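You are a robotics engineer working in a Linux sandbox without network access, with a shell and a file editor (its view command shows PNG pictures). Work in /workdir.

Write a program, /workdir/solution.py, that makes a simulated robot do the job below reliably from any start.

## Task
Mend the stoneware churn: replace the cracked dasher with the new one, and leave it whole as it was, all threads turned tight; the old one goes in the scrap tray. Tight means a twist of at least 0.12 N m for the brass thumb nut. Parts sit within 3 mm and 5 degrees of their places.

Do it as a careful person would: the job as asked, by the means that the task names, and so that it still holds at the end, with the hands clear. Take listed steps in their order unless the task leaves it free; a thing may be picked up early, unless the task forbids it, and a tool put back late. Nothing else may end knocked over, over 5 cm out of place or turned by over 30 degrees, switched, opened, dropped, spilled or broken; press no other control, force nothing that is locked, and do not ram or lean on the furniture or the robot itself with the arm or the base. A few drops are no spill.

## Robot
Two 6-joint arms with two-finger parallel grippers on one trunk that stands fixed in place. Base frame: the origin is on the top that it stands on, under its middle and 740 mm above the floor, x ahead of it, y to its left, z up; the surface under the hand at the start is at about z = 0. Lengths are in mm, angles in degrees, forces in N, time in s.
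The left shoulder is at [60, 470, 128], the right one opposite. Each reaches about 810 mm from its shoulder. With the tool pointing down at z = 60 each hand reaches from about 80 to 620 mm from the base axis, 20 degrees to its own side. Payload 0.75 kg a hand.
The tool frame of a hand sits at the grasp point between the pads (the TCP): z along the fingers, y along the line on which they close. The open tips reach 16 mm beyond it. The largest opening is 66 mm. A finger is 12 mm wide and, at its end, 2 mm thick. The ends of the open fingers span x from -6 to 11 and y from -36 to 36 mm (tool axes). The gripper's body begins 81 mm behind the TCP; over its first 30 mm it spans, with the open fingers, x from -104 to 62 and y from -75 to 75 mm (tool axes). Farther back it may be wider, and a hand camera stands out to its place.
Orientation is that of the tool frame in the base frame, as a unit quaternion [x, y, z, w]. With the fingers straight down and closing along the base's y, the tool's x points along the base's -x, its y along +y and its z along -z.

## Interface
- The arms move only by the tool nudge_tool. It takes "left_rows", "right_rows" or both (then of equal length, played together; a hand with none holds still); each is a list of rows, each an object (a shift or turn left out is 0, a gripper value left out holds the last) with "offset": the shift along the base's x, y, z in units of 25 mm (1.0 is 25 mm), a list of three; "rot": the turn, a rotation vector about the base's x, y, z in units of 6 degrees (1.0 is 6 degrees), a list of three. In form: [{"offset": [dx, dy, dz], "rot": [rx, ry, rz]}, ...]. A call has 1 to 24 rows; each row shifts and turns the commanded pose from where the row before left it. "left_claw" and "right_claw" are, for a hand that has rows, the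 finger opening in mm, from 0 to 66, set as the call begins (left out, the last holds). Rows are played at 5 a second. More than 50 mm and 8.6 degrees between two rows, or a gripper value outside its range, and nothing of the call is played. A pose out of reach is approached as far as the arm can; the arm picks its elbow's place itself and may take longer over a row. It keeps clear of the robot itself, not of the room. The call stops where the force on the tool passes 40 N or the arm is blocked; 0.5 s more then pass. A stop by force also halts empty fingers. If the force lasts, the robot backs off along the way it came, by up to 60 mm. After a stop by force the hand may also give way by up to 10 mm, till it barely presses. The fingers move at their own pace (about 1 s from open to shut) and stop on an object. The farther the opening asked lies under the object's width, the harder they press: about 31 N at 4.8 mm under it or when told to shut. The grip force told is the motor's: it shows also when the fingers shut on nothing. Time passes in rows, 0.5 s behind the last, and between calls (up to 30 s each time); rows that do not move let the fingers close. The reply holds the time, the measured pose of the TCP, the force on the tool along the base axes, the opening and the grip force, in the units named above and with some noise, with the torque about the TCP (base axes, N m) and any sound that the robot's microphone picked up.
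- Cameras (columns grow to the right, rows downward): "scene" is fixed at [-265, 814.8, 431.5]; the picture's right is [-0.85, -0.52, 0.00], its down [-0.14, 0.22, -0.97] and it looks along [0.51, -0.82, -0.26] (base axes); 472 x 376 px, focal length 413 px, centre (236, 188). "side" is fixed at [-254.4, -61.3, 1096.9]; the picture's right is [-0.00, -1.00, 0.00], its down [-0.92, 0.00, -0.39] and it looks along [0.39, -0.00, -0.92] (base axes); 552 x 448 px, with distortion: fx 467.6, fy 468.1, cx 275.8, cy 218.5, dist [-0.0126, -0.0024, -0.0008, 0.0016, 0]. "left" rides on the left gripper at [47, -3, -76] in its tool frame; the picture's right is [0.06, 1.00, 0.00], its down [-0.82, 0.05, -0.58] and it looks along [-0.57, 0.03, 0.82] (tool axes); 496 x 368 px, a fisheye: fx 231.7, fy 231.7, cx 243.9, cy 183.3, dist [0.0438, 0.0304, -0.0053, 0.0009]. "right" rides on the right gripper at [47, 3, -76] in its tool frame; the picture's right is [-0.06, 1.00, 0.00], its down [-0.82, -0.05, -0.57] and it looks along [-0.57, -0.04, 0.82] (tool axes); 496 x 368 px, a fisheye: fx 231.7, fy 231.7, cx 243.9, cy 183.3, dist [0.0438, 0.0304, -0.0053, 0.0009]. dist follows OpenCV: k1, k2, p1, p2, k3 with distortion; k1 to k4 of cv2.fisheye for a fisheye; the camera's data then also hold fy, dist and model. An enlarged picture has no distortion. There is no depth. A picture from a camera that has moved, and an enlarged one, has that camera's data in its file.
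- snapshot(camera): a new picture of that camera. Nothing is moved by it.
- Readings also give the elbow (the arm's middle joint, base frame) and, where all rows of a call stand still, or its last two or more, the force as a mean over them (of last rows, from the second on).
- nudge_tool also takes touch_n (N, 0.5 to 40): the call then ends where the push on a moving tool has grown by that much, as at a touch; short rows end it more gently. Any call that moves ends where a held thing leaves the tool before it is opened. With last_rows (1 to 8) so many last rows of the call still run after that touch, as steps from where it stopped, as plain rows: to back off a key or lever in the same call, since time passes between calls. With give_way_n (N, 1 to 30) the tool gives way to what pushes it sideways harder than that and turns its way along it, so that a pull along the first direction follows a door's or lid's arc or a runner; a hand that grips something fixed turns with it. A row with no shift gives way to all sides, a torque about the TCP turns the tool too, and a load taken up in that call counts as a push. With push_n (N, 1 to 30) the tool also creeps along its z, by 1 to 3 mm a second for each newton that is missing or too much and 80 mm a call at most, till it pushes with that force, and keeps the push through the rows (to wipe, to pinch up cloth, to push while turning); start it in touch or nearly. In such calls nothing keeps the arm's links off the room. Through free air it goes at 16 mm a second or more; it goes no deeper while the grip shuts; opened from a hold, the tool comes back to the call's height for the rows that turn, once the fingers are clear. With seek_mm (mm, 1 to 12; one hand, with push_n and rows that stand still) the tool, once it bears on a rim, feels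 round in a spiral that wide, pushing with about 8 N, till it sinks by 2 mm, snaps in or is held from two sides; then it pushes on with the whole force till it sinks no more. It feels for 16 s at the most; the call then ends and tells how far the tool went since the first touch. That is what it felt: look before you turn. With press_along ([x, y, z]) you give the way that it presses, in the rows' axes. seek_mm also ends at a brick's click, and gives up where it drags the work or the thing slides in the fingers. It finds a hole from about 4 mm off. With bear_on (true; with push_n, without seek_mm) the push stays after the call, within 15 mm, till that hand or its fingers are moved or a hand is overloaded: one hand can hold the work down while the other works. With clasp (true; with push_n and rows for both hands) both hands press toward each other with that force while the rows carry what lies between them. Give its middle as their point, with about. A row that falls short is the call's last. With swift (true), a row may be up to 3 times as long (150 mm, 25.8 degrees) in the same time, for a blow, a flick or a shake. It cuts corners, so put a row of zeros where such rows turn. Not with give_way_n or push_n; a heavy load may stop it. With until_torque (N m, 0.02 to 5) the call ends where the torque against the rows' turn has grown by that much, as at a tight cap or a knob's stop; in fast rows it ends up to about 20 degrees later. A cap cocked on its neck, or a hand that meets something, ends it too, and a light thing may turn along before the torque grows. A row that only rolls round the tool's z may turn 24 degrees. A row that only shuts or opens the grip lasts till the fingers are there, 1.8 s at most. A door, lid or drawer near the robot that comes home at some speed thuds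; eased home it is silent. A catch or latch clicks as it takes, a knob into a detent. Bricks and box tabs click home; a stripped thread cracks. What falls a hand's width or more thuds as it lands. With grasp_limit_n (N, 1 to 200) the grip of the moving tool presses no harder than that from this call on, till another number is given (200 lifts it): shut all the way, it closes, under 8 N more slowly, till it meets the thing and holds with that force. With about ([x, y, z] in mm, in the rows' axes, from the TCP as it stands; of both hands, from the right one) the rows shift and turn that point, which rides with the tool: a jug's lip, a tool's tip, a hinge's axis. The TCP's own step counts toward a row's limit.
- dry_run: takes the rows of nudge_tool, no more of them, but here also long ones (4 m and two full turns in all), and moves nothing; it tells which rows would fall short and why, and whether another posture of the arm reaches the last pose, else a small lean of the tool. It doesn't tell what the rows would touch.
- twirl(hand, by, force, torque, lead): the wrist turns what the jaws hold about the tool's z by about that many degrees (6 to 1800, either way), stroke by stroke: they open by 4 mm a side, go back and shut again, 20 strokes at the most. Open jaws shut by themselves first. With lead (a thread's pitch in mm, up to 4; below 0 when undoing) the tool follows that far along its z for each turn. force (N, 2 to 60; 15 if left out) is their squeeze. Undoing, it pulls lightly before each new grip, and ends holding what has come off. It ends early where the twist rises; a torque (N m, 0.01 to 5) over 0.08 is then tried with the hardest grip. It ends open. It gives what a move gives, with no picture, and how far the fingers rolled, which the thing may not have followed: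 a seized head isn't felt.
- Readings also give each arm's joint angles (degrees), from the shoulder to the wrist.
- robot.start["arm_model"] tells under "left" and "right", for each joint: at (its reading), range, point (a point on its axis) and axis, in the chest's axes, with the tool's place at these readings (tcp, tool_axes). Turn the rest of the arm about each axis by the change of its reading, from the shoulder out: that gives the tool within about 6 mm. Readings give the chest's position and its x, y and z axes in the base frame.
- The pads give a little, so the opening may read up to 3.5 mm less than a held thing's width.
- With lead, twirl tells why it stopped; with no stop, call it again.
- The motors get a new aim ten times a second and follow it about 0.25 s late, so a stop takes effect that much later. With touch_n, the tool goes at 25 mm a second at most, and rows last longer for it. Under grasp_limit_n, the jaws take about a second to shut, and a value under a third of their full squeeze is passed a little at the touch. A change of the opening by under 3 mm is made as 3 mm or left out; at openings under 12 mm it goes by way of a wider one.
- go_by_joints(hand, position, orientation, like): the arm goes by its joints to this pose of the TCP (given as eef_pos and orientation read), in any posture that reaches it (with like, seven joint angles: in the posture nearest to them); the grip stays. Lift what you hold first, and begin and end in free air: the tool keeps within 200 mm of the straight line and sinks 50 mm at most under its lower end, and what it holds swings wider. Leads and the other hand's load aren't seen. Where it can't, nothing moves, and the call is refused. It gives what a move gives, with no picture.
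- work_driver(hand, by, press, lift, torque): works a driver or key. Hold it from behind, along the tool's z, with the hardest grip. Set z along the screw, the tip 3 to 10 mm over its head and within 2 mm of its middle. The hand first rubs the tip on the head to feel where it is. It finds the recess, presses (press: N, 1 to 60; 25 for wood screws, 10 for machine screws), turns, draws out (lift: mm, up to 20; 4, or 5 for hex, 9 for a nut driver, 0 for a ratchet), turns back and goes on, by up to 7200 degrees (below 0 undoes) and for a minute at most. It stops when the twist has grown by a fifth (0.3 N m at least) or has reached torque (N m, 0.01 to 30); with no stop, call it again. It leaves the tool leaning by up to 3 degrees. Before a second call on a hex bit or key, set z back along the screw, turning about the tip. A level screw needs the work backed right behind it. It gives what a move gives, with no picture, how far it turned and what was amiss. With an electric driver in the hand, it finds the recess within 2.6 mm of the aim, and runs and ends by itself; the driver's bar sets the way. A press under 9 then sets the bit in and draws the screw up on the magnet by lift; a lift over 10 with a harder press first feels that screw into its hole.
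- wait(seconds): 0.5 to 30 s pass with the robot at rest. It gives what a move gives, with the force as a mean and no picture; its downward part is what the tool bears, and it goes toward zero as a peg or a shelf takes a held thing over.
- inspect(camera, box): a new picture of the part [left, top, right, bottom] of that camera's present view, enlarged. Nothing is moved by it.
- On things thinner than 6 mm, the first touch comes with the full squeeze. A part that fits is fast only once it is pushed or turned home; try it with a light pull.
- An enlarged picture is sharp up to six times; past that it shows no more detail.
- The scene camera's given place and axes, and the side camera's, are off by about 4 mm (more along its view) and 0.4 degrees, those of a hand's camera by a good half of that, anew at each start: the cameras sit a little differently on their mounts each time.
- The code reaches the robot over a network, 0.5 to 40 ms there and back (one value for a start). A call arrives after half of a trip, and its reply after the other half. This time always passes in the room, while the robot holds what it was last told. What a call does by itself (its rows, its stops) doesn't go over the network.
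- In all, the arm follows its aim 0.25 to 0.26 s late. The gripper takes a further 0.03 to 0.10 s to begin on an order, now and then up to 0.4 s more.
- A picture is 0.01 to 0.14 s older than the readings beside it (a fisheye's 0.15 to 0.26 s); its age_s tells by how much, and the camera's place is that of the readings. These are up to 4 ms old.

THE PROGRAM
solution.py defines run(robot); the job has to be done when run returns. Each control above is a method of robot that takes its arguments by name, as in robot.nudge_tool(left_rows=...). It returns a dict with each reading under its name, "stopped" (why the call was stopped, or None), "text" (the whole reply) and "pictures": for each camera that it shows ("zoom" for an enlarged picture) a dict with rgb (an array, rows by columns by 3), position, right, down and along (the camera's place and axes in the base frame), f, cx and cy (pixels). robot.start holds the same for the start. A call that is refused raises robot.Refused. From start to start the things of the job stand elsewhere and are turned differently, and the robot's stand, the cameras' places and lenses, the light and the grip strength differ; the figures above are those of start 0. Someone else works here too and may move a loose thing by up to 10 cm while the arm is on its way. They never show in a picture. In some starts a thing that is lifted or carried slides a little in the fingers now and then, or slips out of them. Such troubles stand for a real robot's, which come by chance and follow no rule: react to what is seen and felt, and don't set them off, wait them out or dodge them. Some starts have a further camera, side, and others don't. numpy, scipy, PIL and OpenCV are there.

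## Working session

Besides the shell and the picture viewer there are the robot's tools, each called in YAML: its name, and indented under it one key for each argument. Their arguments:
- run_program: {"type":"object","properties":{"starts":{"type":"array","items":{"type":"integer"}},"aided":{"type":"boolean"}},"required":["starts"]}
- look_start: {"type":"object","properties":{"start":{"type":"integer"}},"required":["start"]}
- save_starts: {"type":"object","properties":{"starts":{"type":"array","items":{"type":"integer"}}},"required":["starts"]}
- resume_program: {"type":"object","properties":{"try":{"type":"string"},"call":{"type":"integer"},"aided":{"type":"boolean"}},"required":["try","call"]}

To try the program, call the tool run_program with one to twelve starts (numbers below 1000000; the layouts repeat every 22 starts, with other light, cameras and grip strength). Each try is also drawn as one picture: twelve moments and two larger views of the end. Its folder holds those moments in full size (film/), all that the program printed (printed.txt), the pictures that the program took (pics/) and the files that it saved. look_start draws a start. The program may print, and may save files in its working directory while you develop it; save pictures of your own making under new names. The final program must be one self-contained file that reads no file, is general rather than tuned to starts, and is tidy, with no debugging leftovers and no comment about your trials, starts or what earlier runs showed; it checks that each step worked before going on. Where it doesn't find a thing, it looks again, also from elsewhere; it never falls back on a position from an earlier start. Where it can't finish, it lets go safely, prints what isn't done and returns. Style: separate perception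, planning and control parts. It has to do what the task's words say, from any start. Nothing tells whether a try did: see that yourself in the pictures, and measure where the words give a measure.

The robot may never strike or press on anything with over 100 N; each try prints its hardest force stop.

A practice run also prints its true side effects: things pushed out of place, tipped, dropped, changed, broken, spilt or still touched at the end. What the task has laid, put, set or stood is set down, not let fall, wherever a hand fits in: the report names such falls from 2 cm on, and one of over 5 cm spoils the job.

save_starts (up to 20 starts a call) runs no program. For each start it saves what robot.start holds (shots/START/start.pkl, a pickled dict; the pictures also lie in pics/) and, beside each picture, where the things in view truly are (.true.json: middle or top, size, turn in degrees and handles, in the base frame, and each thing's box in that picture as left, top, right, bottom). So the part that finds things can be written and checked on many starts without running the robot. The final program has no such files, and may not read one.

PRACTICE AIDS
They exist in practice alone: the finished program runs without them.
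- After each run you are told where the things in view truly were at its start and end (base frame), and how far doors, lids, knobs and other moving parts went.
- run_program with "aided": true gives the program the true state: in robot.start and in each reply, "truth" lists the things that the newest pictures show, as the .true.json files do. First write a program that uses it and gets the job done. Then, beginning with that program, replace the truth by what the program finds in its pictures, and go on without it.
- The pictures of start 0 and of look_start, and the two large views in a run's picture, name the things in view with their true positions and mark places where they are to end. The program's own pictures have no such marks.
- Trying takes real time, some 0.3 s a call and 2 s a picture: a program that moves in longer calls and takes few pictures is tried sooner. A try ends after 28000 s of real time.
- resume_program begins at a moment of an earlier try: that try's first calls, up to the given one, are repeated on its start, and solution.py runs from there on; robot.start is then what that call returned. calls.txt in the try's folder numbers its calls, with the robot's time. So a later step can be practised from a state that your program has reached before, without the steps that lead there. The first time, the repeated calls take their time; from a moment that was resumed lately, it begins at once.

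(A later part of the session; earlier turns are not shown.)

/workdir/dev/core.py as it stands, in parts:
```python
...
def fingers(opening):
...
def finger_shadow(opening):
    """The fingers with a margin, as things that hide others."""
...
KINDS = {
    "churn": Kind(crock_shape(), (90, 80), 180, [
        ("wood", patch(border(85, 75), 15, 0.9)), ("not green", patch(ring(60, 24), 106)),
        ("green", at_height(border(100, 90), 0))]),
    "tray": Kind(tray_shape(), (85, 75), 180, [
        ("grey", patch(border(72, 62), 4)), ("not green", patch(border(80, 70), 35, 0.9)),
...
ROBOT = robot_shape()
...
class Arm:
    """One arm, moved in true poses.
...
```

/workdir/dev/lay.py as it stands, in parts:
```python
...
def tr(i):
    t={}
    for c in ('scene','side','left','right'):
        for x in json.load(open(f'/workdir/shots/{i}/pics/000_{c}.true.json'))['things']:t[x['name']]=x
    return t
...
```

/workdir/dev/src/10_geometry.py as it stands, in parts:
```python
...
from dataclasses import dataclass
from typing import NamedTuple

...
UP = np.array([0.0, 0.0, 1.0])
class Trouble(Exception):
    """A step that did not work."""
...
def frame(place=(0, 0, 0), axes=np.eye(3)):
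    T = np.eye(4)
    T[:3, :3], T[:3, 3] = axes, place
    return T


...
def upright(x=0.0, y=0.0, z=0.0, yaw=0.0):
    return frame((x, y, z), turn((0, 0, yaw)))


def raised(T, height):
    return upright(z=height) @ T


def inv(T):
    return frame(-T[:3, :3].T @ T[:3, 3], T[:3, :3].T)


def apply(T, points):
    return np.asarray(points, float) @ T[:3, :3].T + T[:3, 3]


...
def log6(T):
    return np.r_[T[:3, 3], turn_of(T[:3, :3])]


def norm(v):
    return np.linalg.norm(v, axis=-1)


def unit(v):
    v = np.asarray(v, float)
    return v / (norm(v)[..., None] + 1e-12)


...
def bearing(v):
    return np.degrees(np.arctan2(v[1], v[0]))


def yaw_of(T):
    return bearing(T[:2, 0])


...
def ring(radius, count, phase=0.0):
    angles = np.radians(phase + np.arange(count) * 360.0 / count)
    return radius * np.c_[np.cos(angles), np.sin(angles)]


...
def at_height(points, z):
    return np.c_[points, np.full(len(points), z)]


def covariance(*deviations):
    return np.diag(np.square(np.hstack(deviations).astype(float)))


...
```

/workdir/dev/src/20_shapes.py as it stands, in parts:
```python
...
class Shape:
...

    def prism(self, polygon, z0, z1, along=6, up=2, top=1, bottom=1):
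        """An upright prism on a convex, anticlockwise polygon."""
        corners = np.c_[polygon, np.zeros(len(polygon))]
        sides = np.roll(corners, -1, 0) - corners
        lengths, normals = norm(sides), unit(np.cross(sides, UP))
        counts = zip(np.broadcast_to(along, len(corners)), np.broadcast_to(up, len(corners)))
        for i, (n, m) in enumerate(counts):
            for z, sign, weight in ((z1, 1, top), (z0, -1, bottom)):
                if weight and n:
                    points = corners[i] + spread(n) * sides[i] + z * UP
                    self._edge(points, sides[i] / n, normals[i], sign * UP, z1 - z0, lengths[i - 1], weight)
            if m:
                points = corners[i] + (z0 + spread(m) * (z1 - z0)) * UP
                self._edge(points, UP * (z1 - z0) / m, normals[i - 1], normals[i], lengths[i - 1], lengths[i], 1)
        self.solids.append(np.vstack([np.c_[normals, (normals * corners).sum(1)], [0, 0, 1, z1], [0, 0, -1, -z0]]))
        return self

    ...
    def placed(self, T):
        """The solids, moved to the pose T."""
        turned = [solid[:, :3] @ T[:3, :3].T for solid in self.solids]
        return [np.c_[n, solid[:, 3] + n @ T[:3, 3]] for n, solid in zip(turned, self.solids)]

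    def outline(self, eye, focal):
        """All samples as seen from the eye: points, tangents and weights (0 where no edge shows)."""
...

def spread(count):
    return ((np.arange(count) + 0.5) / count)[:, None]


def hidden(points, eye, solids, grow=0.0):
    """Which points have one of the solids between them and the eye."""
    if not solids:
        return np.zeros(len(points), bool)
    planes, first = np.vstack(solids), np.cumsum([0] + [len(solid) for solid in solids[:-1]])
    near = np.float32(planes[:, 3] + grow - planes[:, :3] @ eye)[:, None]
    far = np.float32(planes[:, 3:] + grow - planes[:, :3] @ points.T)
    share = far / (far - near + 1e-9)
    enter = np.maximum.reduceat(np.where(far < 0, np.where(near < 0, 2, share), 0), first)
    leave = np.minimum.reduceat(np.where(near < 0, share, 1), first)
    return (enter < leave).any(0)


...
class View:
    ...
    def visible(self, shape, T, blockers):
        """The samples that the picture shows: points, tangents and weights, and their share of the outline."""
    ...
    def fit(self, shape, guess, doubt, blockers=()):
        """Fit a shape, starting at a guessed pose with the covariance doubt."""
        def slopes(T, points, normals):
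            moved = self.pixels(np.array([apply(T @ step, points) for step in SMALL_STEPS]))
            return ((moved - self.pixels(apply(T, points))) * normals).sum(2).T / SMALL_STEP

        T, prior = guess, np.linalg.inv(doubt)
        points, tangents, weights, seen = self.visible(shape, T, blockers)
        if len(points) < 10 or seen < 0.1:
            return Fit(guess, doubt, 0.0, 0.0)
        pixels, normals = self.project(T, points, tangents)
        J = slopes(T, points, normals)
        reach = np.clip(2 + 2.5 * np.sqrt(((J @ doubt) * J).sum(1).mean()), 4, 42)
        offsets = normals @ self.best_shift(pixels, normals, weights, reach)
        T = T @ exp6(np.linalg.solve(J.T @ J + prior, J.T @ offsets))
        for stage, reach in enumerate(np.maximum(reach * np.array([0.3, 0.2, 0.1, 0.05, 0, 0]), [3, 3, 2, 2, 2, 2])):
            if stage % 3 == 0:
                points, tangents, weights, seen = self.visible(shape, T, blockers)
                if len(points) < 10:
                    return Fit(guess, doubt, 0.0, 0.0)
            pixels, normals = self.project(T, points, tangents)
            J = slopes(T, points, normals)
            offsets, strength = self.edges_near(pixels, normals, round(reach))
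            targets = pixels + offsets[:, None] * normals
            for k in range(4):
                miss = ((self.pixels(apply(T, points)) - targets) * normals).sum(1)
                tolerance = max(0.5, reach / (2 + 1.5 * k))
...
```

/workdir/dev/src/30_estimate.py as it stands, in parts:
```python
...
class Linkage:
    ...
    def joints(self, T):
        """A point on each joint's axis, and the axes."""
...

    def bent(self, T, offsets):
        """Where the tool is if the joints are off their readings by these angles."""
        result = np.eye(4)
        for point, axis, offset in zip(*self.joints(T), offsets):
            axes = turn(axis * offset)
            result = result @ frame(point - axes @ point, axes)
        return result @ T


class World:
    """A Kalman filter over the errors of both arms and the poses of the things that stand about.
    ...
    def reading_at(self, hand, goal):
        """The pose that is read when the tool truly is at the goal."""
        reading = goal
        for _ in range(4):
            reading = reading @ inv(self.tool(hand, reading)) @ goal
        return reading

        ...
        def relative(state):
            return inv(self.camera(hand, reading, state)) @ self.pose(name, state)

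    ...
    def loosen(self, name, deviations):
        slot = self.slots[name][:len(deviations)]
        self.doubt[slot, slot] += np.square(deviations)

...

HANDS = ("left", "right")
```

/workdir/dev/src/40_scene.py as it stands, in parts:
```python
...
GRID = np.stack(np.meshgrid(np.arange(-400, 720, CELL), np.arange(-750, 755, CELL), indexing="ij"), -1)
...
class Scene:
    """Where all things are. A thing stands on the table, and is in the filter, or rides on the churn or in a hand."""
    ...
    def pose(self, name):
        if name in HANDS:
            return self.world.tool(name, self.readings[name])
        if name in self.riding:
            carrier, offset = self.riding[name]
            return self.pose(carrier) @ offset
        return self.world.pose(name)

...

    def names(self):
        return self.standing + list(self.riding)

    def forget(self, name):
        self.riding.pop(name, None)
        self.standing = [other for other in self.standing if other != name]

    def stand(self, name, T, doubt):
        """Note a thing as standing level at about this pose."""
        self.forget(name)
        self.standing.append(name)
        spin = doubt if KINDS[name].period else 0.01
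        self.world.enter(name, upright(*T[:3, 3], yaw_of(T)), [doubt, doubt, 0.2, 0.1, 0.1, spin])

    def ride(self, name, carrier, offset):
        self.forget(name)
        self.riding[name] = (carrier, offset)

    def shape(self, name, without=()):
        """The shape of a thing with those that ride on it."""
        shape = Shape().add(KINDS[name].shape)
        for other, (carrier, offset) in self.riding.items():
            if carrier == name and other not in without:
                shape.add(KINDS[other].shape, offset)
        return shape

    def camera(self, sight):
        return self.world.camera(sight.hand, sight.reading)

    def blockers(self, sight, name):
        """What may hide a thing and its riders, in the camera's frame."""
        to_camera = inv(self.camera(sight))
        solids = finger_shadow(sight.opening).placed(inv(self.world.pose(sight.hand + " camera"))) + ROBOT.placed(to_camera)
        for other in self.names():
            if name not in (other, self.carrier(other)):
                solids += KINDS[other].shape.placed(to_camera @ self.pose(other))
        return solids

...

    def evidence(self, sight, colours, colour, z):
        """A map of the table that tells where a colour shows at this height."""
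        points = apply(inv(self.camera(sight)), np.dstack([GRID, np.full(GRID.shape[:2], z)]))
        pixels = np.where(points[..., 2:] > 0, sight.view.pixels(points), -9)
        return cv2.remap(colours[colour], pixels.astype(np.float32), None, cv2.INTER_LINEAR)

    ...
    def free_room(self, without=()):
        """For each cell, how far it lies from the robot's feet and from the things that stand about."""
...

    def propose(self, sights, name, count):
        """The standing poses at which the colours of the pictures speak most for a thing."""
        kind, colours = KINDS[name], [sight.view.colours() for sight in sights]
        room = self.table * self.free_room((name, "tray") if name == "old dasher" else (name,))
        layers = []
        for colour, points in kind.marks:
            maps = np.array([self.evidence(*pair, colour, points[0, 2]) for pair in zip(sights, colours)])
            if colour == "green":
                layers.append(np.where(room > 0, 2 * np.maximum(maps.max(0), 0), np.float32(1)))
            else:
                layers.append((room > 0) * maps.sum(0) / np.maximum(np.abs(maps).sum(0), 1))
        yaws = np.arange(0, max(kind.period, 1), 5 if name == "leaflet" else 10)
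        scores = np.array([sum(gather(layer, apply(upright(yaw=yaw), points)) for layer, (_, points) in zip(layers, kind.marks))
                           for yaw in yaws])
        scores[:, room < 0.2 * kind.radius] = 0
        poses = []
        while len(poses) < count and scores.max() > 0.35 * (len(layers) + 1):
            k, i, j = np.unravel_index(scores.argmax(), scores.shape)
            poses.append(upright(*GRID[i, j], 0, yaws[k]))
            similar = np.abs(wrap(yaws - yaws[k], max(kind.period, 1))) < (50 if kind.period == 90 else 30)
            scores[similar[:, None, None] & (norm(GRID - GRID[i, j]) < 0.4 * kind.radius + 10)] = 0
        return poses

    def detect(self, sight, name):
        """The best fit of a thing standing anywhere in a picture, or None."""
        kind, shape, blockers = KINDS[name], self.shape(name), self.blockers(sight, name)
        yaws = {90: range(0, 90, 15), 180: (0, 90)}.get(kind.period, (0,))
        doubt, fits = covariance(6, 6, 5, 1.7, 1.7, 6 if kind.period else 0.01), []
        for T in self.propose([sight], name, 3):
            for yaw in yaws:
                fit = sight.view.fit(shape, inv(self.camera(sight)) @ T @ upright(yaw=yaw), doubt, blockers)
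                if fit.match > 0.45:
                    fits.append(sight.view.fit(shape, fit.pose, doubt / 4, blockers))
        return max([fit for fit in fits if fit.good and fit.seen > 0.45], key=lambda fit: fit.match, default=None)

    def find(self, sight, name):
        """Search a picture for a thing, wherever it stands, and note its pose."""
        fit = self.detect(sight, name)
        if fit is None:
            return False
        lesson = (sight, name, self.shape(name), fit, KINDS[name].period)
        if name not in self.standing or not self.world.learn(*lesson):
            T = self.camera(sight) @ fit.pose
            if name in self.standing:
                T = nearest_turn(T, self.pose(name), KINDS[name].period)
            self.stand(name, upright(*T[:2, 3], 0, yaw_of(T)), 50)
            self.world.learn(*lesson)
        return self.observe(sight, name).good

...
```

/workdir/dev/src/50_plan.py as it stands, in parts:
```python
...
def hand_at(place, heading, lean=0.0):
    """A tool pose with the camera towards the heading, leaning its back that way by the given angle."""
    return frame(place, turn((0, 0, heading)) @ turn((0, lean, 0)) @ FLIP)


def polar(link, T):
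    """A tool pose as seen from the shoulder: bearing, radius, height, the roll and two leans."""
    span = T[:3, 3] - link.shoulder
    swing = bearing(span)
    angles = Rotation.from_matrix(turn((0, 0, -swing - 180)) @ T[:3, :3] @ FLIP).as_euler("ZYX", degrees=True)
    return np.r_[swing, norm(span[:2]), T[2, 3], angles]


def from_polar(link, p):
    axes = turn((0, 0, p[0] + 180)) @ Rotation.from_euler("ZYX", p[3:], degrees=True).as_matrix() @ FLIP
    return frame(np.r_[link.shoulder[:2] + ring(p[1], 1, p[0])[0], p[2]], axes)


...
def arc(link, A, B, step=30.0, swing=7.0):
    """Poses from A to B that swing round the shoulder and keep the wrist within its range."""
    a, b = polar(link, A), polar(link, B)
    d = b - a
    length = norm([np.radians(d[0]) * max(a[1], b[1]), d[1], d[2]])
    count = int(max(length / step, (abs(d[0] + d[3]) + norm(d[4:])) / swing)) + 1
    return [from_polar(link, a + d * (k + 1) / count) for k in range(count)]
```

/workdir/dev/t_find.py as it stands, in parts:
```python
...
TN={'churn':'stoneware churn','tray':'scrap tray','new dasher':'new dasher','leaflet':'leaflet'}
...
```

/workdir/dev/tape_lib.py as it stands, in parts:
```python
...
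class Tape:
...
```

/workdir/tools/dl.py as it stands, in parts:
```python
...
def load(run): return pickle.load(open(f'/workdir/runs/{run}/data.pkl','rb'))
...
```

View /workdir/view/a.png

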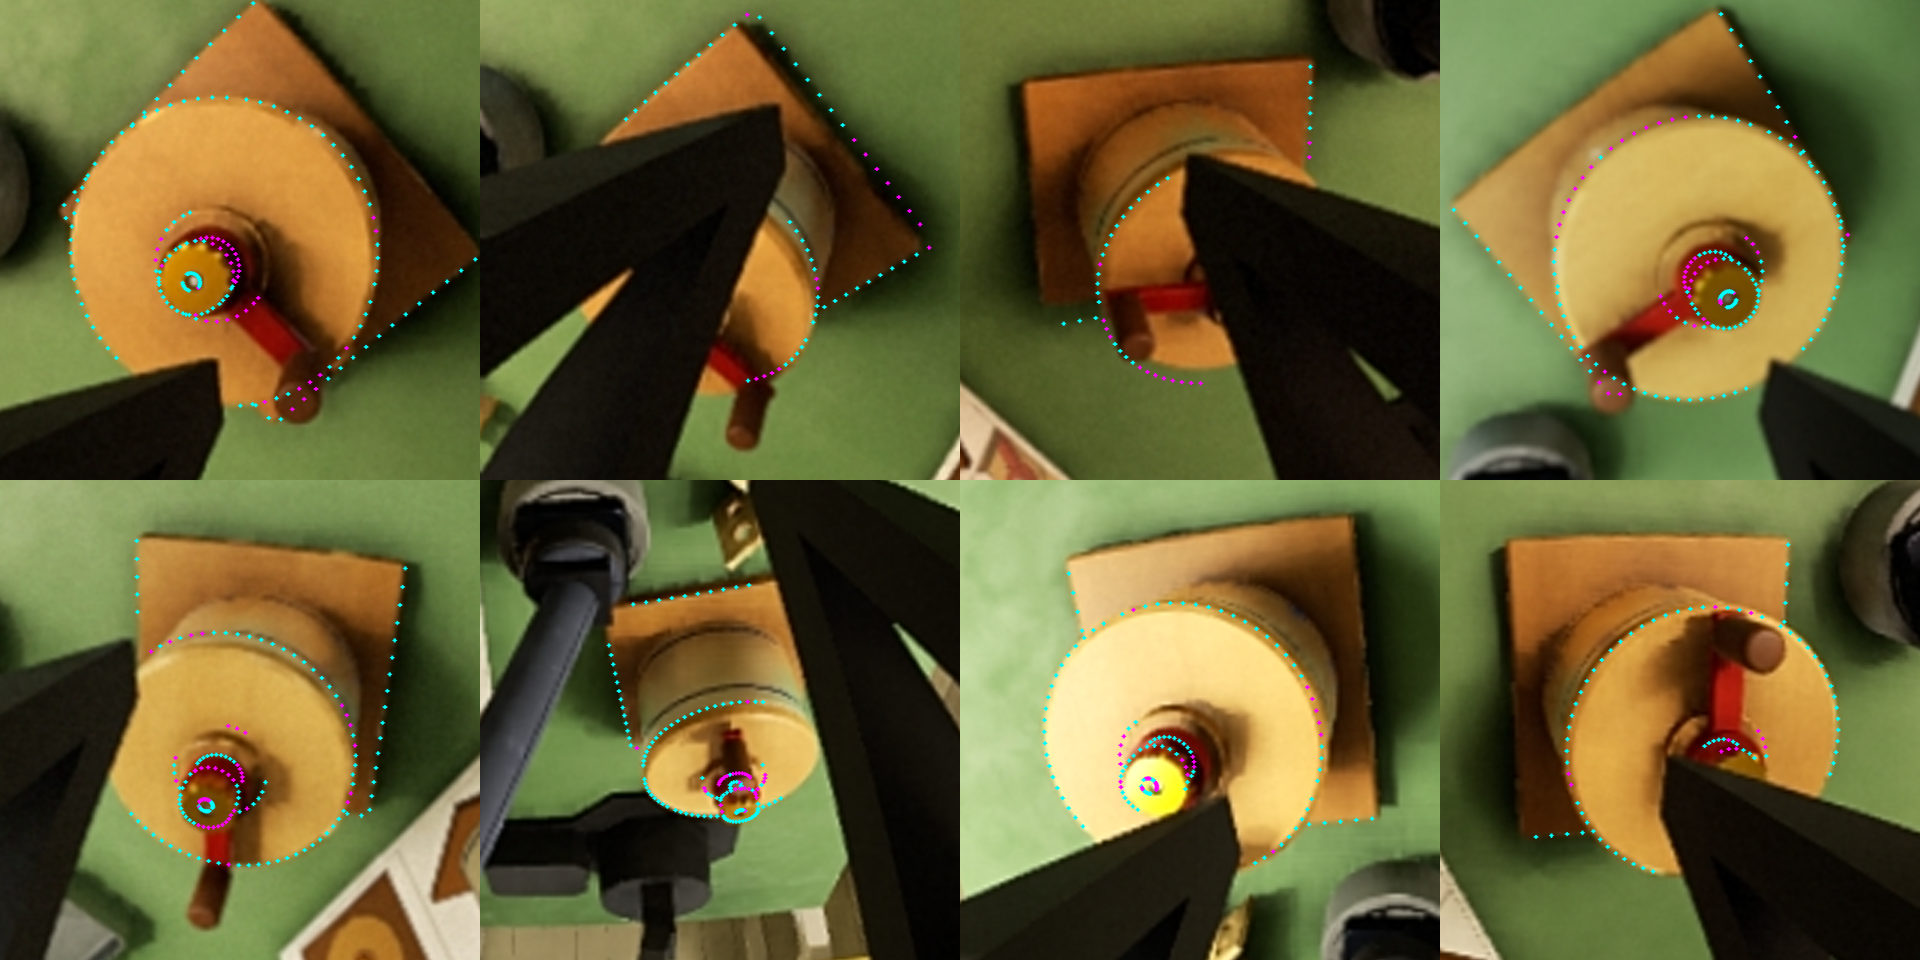

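```bash
cd /workdir/dev; python - <<'E'
p='src/20_shapes.py';s=open(p).read()
s=s.replace('''    def prism(self, polygon, z0, z1, along=6, up=2, top=1, bottom=1):
        """An upright prism on a convex, anticlockwise polygon."""''','''    def prism(self, polygon, z0, z1, along=6, up=2, top=1, bottom=1):
        """An upright prism on a convex, anticlockwise polygon. With no bottom edges, the top ones always count."""''')
s=s.replace("normals[i], sign * UP, z1 - z0, lengths[i - 1], weight)","normals[i], sign * UP, z1 - z0 if bottom else 999, lengths[i - 1], weight)")
s=s.replace("if len(points) < 10 or seen < 0.1:","if weights.sum() < 6:").replace("if len(points) < 10:","if weights.sum() < 6:")
s=s.replace('''def spread(''','''def depth_outside(points, solids):
    """For each point, at least how far it lies outside all the solids."""
    planes, first = stacked(solids)
    return np.maximum.reduceat(planes[:, :3] @ points.T - planes[:, 3:], first).min(0)


def stacked(solids):
    return np.vstack(solids), np.cumsum([0] + [len(solid) for solid in solids[:-1]])


def spread(''')
s=s.replace("planes, first = np.vstack(solids), np.cumsum([0] + [len(solid) for solid in solids[:-1]])","planes, first = stacked(solids)")
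open(p,'w').write(s)

p='src/30_estimate.py';s=open(p).read()
s=s.replace('''    def bent(''','''    def strain(self, T):
        """How awkward a pose is for the arm; infinite if it is out of range. The sag takes up some reach."""
        span = self.wrist(T) - self.shoulder
        stretch = norm(span + 18 * UP) / (self.upper + self.fore)
        if stretch > 0.985 or norm(span) < 190 or norm(span[:2]) < 125:
            return np.inf
        _, (_, across, _, fore, hinge, along) = self.joints(T)
        pitch, twist, roll = np.degrees(np.arccos(np.clip([fore @ along, across @ hinge, hinge @ T[:3, 1]], -1, 1)))
        if not 24 < pitch < 120 or twist > 75 or roll > 163:
            return np.inf
        return max(stretch - 0.9, 0) * 12 + twist / 60 + (roll / 180) ** 2

    def bent(''')
open(p,'w').write(s)

p='src/40_scene.py';s=open(p).read()
a=s.index('    def blockers');b=s.index('    def evidence')
s=s[:a]+'''    def relative(self, sight, name):
        """The pose of a thing in the camera's frame."""
        if self.carrier(name) == sight.hand:
            return inv(self.world.pose(sight.hand + " camera")) @ self.riding[name][1]
        return inv(self.camera(sight)) @ self.pose(name)

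    def blockers(self, sight, name):
        """What may hide a thing and its riders, in the camera's frame."""
        solids = finger_shadow(sight.opening).placed(inv(self.world.pose(sight.hand + " camera")))
        for other in self.names():
            if name not in (other, self.carrier(other)):
                solids += KINDS[other].shape.placed(self.relative(sight, other))
        return solids + ROBOT.placed(inv(self.camera(sight)))

    def showing(self, sight, name):
        """The points of a thing that should show, in the camera's frame, and their share of its outline."""
        T = self.relative(sight, name)
        points, _, _, seen = sight.view.visible(self.shape(name), T, self.blockers(sight, name))
        return apply(T, points), seen

    def observe(self, sight, name):
        """Check a standing thing in a picture; this also refines its pose and the errors of the arm."""
        self.world.loosen(sight.hand, [0.03] * 6)
        self.world.loosen(name, [0.3, 0.3])
        return self.world.observe(sight, name, self.shape(name), self.blockers(sight, name)).good

    def measure(self, sight, name, shift, height, tilt, turns=(0,)):
        """Measure how a thing sits on its carrier, given how far it may be off."""
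        kind, T, blockers = KINDS[name], self.relative(sight, name), self.blockers(sight, name)
        doubt = covariance(shift, shift, height, tilt, tilt, 5 if kind.period else 0.01)
        fit = max((sight.view.fit(kind.shape, T @ upright(yaw=yaw), doubt, blockers) for yaw in turns), key=lambda f: f.match)
        if fit.match > 0.6:
            carrier, offset = self.riding[name]
            self.riding[name] = (carrier, offset @ inv(T) @ fit.pose)
        return fit.match > 0.6

'''+s[b:]
s=s.replace("return self.observe(sight, name).good","return self.observe(sight, name)")
s=s.replace('''    def shape(self, name, without=()):''','''    def shape(self, name):''').replace("if carrier == name and other not in without:","if carrier == name:")
s=s.replace("180: (0, 90)}","180: range(0, 360, 90)}")
s=s.replace('''    def names(self):''','''    def held(self, hand):
        return next((name for name in self.riding if self.carrier(name) == hand), None)

    def names(self):''')
s=s.replace('''    def propose(self, sights, name, count):
        """The standing poses at which the colours of the pictures speak most for a thing."""''','''    def propose(self, sights, name, count):
        """The standing poses at which the colours of the pictures speak most for a thing."""''')
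open(p,'w').write(s)

p='src/50_plan.py';s=open(p).read()
s+='''

def backed(T, distance):
    """A tool pose drawn back along the fingers."""
    return T @ frame((0, 0, -distance))


def hand_points(opening):
    """Points on the body of the hand, and on its fingers."""
    palm = [(x, y, z) for x in np.linspace(-104, 66, 8) for y in np.linspace(-75, 75, 7) for z in (-78, -160)
            if abs(y) < 60 or -60 < x < 45]
    wrist = np.vstack([at_height(ring(45, 8), z) for z in (-200, -245)])
    blades = [(x, side * (opening / 2 + y), z) for side in (-1, 1)
              for x, y, z in ((-2, 3, 16), (8, 3, 16), (-15, 18, -20), (15, 18, -20), (-25, 45, -45), (22, 45, -45))]
    return np.vstack([palm, wrist, [(70, -20, -66), (70, 20, -66)]]), np.array(blades)


class Planner:
    """Chooses hands, grasps, places, viewpoints and routes."""
    LEANS = (0, 10, 20, 30)
    ROOM = 12.0

    def __init__(self, scene):
        self.scene, self.links = scene, scene.world.links

    def inward(self, hand, T):
        """The heading from a place to the shoulder."""
        return bearing(self.links[hand].shoulder - T[:3, 3])

    def nearest_hand(self, T):
        return min(HANDS, key=lambda hand: norm((self.links[hand].shoulder - T[:3, 3])[:2]))

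    def station(self, hand, swing=5.0, radius=270.0, lean=0.0, height=330.0):
        """A pose above all things, swung towards the middle by an angle."""
        link = self.links[hand]
        return from_polar(link, [-swing * np.sign(link.shoulder[1]), radius, height, 0, lean, 0])

    def overlook(self, hand, T, shift=0.0):
        """A pose above all things, from which the surroundings of a place show clear of the fingers."""
        link = self.links[hand]
        swing, distance = polar(link, T)[:2]
        radius = np.clip(distance - 30, 220, 430)
        lean = np.clip((distance - radius - 30) / 8, -10, 25)
        return from_polar(link, [swing + np.degrees(shift / radius), radius, 310, 0, lean, 0])

    def obstacles(self, without=()):
        scene = self.scene
        return sum((KINDS[name].shape.placed(scene.pose(name)) for name in scene.names()
                    if scene.carrier(name) not in HANDS and not {name, scene.carrier(name)} & set(without)), ROBOT.solids)

    def clearance(self, hand, poses, opening):
        """How near the hand, with what it holds, comes to anything at these poses."""
        points, held = np.vstack(hand_points(opening)), self.scene.held(hand)
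        if held:
            points = np.vstack([points, apply(self.scene.riding[held][1], KINDS[held].shape.edges[::3, :3])])
        solids = self.obstacles()
        return min(depth_outside(apply(T, points), solids).min() for T in poses)

    def judge(self, hand, name, place, support):
        """A function that tells how awkward a tool pose is for taking or leaving a part at a place."""
        kind, link = KINDS[name], self.links[hand]
        body, blades = hand_points(kind.opening)
        for_body, for_blades = self.obstacles([name]), self.obstacles([name, support])
        lift = kind.entry + 14 - kind.seat if support == "churn" else 50

        def cost(T):
            strain = max(link.strain(T), link.strain(raised(T, lift)))
            if strain == np.inf:
                return strain
            room = min(depth_outside(apply(T, body), for_body).min(), depth_outside(apply(T, blades), for_blades).min())
            return strain + 10 / room if room > 6 else np.inf
        return cost

    def grasps(self, hand, name, place, support, lean):
        """The workable grasps of a part at a place, each with its cost, the best first."""
        if name == "crank":
            headings = [yaw_of(place) + turned for turned in (180, 160, 200, 0)]
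        else:
            headings = self.inward(hand, place) + np.arange(-120, 121, 20)
        cost, point = self.judge(hand, name, place, support), apply(place, KINDS[name].grip * UP)
        poses = [hand_at(point, heading, lean) for heading in headings]
        extras = (0, 0.6, 0.6, 1.2) if name == "crank" else np.zeros(len(poses))
        return ranked((cost(T) + extra + lean / 15, T) for T, extra in zip(poses, extras))

    def placings(self, hand, name, offset, place, support, keep_yaw):
        """The workable tool poses that bring a held part to a place, each with its cost, the best first."""
        cost = self.judge(hand, name, place, support)
        poses = [place @ upright(yaw=yaw) @ inv(offset) for yaw in ([0] if keep_yaw else range(0, 360, 15))]
        return ranked((cost(T), T) for T in poses)

    def transfer(self, name, source, target, keep_yaw=False, hands=HANDS):
        """The best way to carry a part between two places, each a pose and a support: cost, hand and grasp."""
        options = []
        for hand in hands:
            for lean in self.LEANS:
                if min(options, default=[np.inf], key=first)[0] < lean / 15:
                    break
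                for cost, T in self.grasps(hand, name, *source, lean)[:None if keep_yaw else 1]:
                    options += [(cost + more, hand, T) for more, _ in
                                self.placings(hand, name, inv(T) @ source[0], *target, keep_yaw)[:1]]
        return min(options, default=None, key=first)

    def free_spots(self, name, margin):
        """Places on the bare table with room for a part, and that room."""
        room = np.minimum(self.scene.room, self.scene.free_room([name]))[::4, ::4] - KINDS[name].radius
        return GRID[::4, ::4][room > margin], room[room > margin]

    def parking(self, name, hand):
        """Where to keep a part for a while: handy, but out of the way of the other arm and the other things."""
        spots, room = self.free_spots(name, 20)
        own, other = (norm(spots - self.links[h].shoulder[:2]) for h in sorted(HANDS, key=lambda h: h != hand))
        costs = (np.abs(own - 300) + np.maximum(680 - other, 0) + 3 * np.maximum(60 - room, 0)
                 + 0.4 * norm(spots - self.scene.pose("churn")[:2, 3]))
        for spot in spots[costs.argsort()[:40]]:
            if any(cost < 1.2 for cost, _ in self.grasps(hand, name, upright(*spot, 0, self.inward(hand, upright(*spot)) + 180), None, 0)):
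                return upright(*spot)
        raise Trouble(f"there is no room on the table for the {name}")

    def relay(self, name, source, target):
        """A place where one hand can leave a part for the other, with the cost of both ways; or None."""
        spots, room = self.free_spots(name, 12)
        farther = np.max([norm(spots - link.shoulder[:2]) for link in self.links.values()], 0)
        options = []
        for k in (farther + 3 * np.maximum(35 - room, 0) + np.maximum(160 - norm(spots), 0)).argsort()[:12]:
            stop = (upright(*spots[k]), None)
            legs = [self.transfer(name, a, b, hands=[self.nearest_hand(end[0])])
                    for a, b, end in ((source, stop, source), (stop, target, target))]
            if all(legs):
                options.append((legs[0][0] + legs[1][0] + 15 / room[k], stop[0]))
        return min(options, default=None, key=first)

    def viewpoint(self, sight, name, base):
        """Near a pose of the hand, the one from which a thing shows best."""
        hand, ahead = sight.hand, unit(base[:3, 0] * (1, 1, 0))
        options = []
        for back, side, up in product((0, 50, 110), (0, -170, 170), (0, 40)):
            shift = back * ahead + side * np.cross(UP, ahead) + up * UP
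            T = frame(shift) @ base
            if self.links[hand].strain(T) < np.inf and self.clearance(hand, [T], sight.opening) > self.ROOM - 2:
                seen = self.scene.showing(sight._replace(reading=self.scene.world.reading_at(hand, T)), name)[1]
                options.append((norm(shift) / 700 - min(seen, 0.75), T))
        return min(options, default=(0, base), key=first)[1]

    def route(self, hand, start, goal, opening):
        """Poses from start to goal that keep clear of everything, as low and short as can be."""
        link = self.links[hand]

        def lifted(T, height, radius):
            p = polar(link, T)
            p[1:3] = min(p[1], radius), max(p[2], height)
            while p[1] > 250 and norm(link.wrist(from_polar(link, p)) - link.shoulder) > 0.96 * (link.upper + link.fore):
                p[1] -= 10
            return from_polar(link, p)

        needed = min(self.ROOM + 8, self.clearance(hand, [start, goal], opening) - 3)
        top, best = max(start[2, 3], goal[2, 3]), (-np.inf, None)
        for rise, radius in product((None, 0, 40, 80, 130, 200, 280), (999, 330, 250)):
            stops = [start, goal] if rise is None else [start, lifted(start, top + rise, radius), lifted(goal, top + rise, radius), goal]
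            poses = [T for A, B in zip(stops, stops[1:]) if norm(log6(inv(A) @ B)) > 1 for T in arc(link, A, B)] or [goal]
            room = self.clearance(hand, poses, opening)
            if room >= needed:
                return poses
            best = max(best, (room, poses), key=first)
        if best[0] < min(3, needed - 3):
            raise Trouble("there is no clear way for the hand")
        return best[1]


def first(option):
    return option[0]


def ranked(options):
    return sorted((option for option in options if option[0] < np.inf), key=first)
'''
open(p,'w').write(s)
p='src/10_geometry.py';s=open(p).read()
s=s.replace("from typing","from itertools import product\nfrom typing").replace("UP = np","HANDS = (\"left\", \"right\")\nUP = np");open(p,'w').write(s)
p='src/30_estimate.py';s=open(p).read()
s=s.replace('\n\nHANDS = ("left", "right")','').rstrip()+'\n';open(p,'w').write(s)
E
python build.py
cat > t_plan.py <<'E'
from t_find import *
tp=Tape(None,'012_start0')
def mk(i):
    w=World(tp.start);arms={h:Arm(tp,w,h) for h in HANDS};sc=Scene(w);t=tr(i)
    old=pickle.load(open(f'scenes/{i}.pkl','rb'))[0];sc.room,sc.table=old.room,old.table
    for n,k in TN.items():
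        sc.stand(n,upright(*t[k]['centre'][:2],0,t[k]['yaw']) if k in t else old.pose(n),1)
    for n in('stud','old dasher','lid','crank','nut'):sc.ride(n,'churn',upright(z=KINDS[n].seat))
    return sc,Planner(sc)
def d(pl,o):
    if not o:return 'NONE'
    p=polar(pl.links[o[1]],o[2]);return '%.1f %s r%d roll%d lean%d'%(o[0],o[1][0],p[1],p[3],round(p[4]))
for i in map(int,sys.argv[1:]):
    sc,pl=mk(i);t0=time.time();h=pl.nearest_hand(sc.pose('churn'));o='%d %s'%(i,h)
    for n in('nut','crank','lid'):
        try:sp=pl.parking(n,h)
        except Trouble as e:o+=str(e);sc.forget(n);continue
        x=pl.transfer(n,(sc.pose(n),'churn'),(sp,None),hands=[h]);o+=' | %s %s %s'%(n,sp[:2,3],d(pl,x));sc.stand(n,sp,1)
    o+='\n    '
    for n,s,g in(('old dasher',(sc.pose('old dasher'),'churn'),(raised(sc.pose('tray'),4),'tray')),('new dasher',(sc.pose('new dasher'),None),(sc.pose('old dasher'),'churn'))):
        if n=='new dasher':sc.stand('old dasher',raised(sc.pose('tray'),4),1)
        x=pl.transfer(n,s,g);r=pl.relay(n,s,g);o+=' | %s %s relay %s'%(n,d(pl,x),r and ('%.1f'%r[0],r[1][:2,3]))
    print(o,'%.1fs'%(time.time()-t0),flush=True)
E
export OMP_NUM_THREADS=1 OPENBLAS_NUM_THREADS=1; (python t_plan.py 0 1 2 3 4 5 6 7 8 9 > /tmp/a.txt 2>&1 &  python t_plan.py 10 11 12 15 16 17 18 19 20 21 > /tmp/b.txt 2>&1; wait); cat /tmp/a.txt /tmp/b.txt
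```

```text
0 left | nut [320. 310.] 0.6 l r244 roll0 lean0 | crank [360. 450.] 0.4 l r244 roll-23 lean0 | lid [320. 630.] 0.3 l r244 roll0 lean0
     | old dasher NONE relay ('2.7', array([100.,  70.])) | new dasher 0.4 l r490 roll0 lean0 relay ('2.7', array([100., -70.])) 4.1s
1 left | nut [280. 270.] 0.7 l r401 roll0 lean0 | crank [360. 390.] 0.4 l r401 roll-28 lean0 | lid [ 40. 210.] 0.5 l r401 roll0 lean0
     | old dasher 3.4 r r589 roll0 lean30 relay ('4.0', array([360., -10.])) | new dasher 3.1 l r605 roll-20 lean20 relay ('4.3', array([360.,  30.])) 4.7s
2 left | nut [240. 230.] 0.8 l r423 roll0 lean0 | crank [  0. 190.] 0.5 l r423 roll53 lean0 | lid [360. 450.] 0.4 l r423 roll0 lean0
     | old dasher 2.5 r r549 roll0 lean20 relay ('3.0', array([ 120., -110.])) | new dasher 2.6 r r203 roll0 lean20 relay ('3.0', array([ 120., -110.])) 3.9s
3 left | nut [260. 250.] 0.5 l r449 roll0 lean0 | crank [ 80. 210.] 0.6 l r449 roll-60 lean0 | lid [300. 390.] 0.4 l r449 roll0 lean0
     | old dasher 2.4 r r541 roll0 lean20 relay ('2.7', array([100., -70.])) | new dasher 2.4 r r211 roll0 lean20 relay ('2.7', array([100., -70.])) 3.9s
4 right | nut [ 160. -190.] 1.0 r r476 roll0 lean0 | crank [ 340. -530.] 1.5 r r476 roll-13 lean0 | lid [ 500. -410.] 0.6 r r476 roll0 lean0
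     | old dasher 1.2 r r476 roll0 lean0 relay ('5.2', array([ 80., 110.])) | new dasher 1.2 r r220 roll0 lean0 relay ('2.3', array([  60., -150.])) 3.8s
5 left | nut [220. 210.] 1.2 l r503 roll0 lean0 | crank [ 80. 170.] 1.0 l r503 roll-45 lean0 | lid [280. 330.] 1.1 l r503 roll0 lean0
     | old dasher 2.0 r r516 roll0 lean10 relay None | new dasher 2.0 r r297 roll0 lean10 relay ('4.2', array([ 160., -130.])) 3.4s
6 left | nut [240. 290.] 0.8 l r295 roll0 lean0 | crank [360. 490.] 0.5 l r295 roll-63 lean0 | lid [280. 670.] 0.3 l r295 roll0 lean0
     | old dasher NONE relay ('1.3', array([160., -10.])) | new dasher NONE relay ('1.3', array([160., -10.])) 2.7s
7 left | nut [280. 310.] 0.8 l r385 roll0 lean0 | crank [360. 470.] 0.3 l r385 roll5 lean0 | lid [ 20. 230.] 0.5 l r385 roll0 lean0
     | old dasher NONE relay ('1.7', array([120., -30.])) | new dasher NONE relay ('1.7', array([120., -30.])) 3.0s
8 left | nut [280. 270.] 0.4 l r426 roll0 lean0 | crank [360. 390.] 0.3 l r426 roll7 lean0 | lid [ 40. 230.] 0.5 l r426 roll0 lean0
     | old dasher 2.7 r r559 roll0 lean20 relay ('2.9', array([100., -70.])) | new dasher 2.7 r r223 roll0 lean20 relay ('2.8', array([100., -70.])) 2.9s
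9 left | nut [200. 210.] 0.9 l r487 roll0 lean0 | crank [320. 310.] 0.6 l r487 roll-29 lean0 | lid [ 40. 170.] 1.0 l r487 roll0 lean0
     | old dasher 1.8 r r502 roll0 lean10 relay ('5.4', array([ 340., -110.])) | new dasher 1.9 r r329 roll0 lean20 relay ('5.0', array([ 140., -150.])) 3.0s
10 left | nut [280. 270.] 0.5 l r413 roll0 lean0 | crank [ 20. 210.] 0.6 l r413 roll-80 lean0 | lid [360. 390.] 0.3 l r413 roll0 lean0
     | old dasher 3.1 r r575 roll0 lean30 relay ('2.7', array([100., -70.])) | new dasher 3.0 r r287 roll0 lean30 relay ('2.6', array([100., -70.])) 3.9s
11 left | nut [  0. 190.] 0.5 l r319 roll0 lean0 | crank [360. 470.] 0.5 l r319 roll-74 lean0 | lid [280. 630.] 0.3 l r319 roll0 lean0
     | old dasher NONE relay ('1.4', array([140., -10.])) | new dasher NONE relay ('1.4', array([140., -10.])) 2.8s
12 right | nut [ 240. -230.] 0.5 r r448 roll0 lean0 | crank [  60. -210.] 0.7 r r448 roll67 lean0 | lid [ 320. -330.] 0.3 r r448 roll0 lean0
     | old dasher 2.1 l r521 roll0 lean10 relay ('3.5', array([340.,  70.])) | new dasher 2.1 l r309 roll0 lean10 relay ('3.6', array([340.,  70.])) 3.1s
15 right | nut [ 280. -270.] 0.8 r r384 roll0 lean0 | crank [ -20. -190.] 0.4 r r384 roll33 lean0 | lid [-180. -270.] 0.4 r r384 roll0 lean0
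     | old dasher 4.0 l r596 roll0 lean30 relay ('3.0', array([240.,  70.])) | new dasher 1.6 r r552 roll0 lean10 relay ('2.8', array([200.,  70.])) 2.5s
16 left | nut [240. 210.] 1.1 l r259 roll0 lean0 | crank [360. 510.] 0.3 l r259 roll13 lean0 | lid [280. 650.] 0.3 l r259 roll0 lean0
     | old dasher NONE relay ('1.9', array([260.,  10.])) | new dasher 0.9 l r524 roll0 lean0 relay ('1.9', array([260.,  10.])) 2.8s
17 right | nut [ 280. -270.] 0.5 r r307 roll0 lean0 | crank [ 260. -450.] 0.4 r r307 roll15 lean0there is no room on the table for the lid
     | old dasher NONE relay ('2.1', array([260., -10.])) | new dasher 0.5 r r495 roll0 lean0 relay ('1.8', array([240.,  10.])) 2.7s
18 right | nut [ 240. -230.] 0.7 r r429 roll0 lean0 | crank [   0. -190.] 0.5 r r429 roll45 lean0 | lid [ 240. -350.] 0.4 r r429 roll0 lean0
     | old dasher 2.4 l r540 roll0 lean20 relay ('3.3', array([120.,  90.])) | new dasher 2.4 l r242 roll0 lean20 relay ('3.3', array([120.,  90.])) 3.8s
19 right | nut [ 300. -290.] 0.8 r r325 roll0 lean0 | crank [ 300. -430.] 0.4 r r325 roll-10 lean0 | lid [ 320. -610.] 0.3 r r325 roll0 lean0
     | old dasher NONE relay ('1.5', array([140.,  30.])) | new dasher 3.1 r r636 roll0 lean30 relay ('1.5', array([140.,  30.])) 3.4s
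20 left | nut [260. 250.] 0.9 l r399 roll0 lean0 | crank [340. 370.] 0.4 l r399 roll-33 lean0 | lid [ 20. 190.] 0.5 l r399 roll0 lean0
     | old dasher 3.1 r r570 roll0 lean30 relay ('4.3', array([  20., -150.])) | new dasher 2.0 l r572 roll0 lean10 relay ('3.6', array([240., -90.])) 3.5s
21 left | nut [280. 270.] 0.7 l r415 roll0 lean0 | crank [360. 490.] 0.3 l r415 roll1 lean0 | lid [ 40. 230.] 0.5 l r415 roll0 lean0
     | old dasher 2.9 r r565 roll0 lean30 relay ('3.3', array([220., -90.])) | new dasher 2.8 r r288 roll0 lean30 relay ('3.2', array([240., -90.])) 3.0s
```

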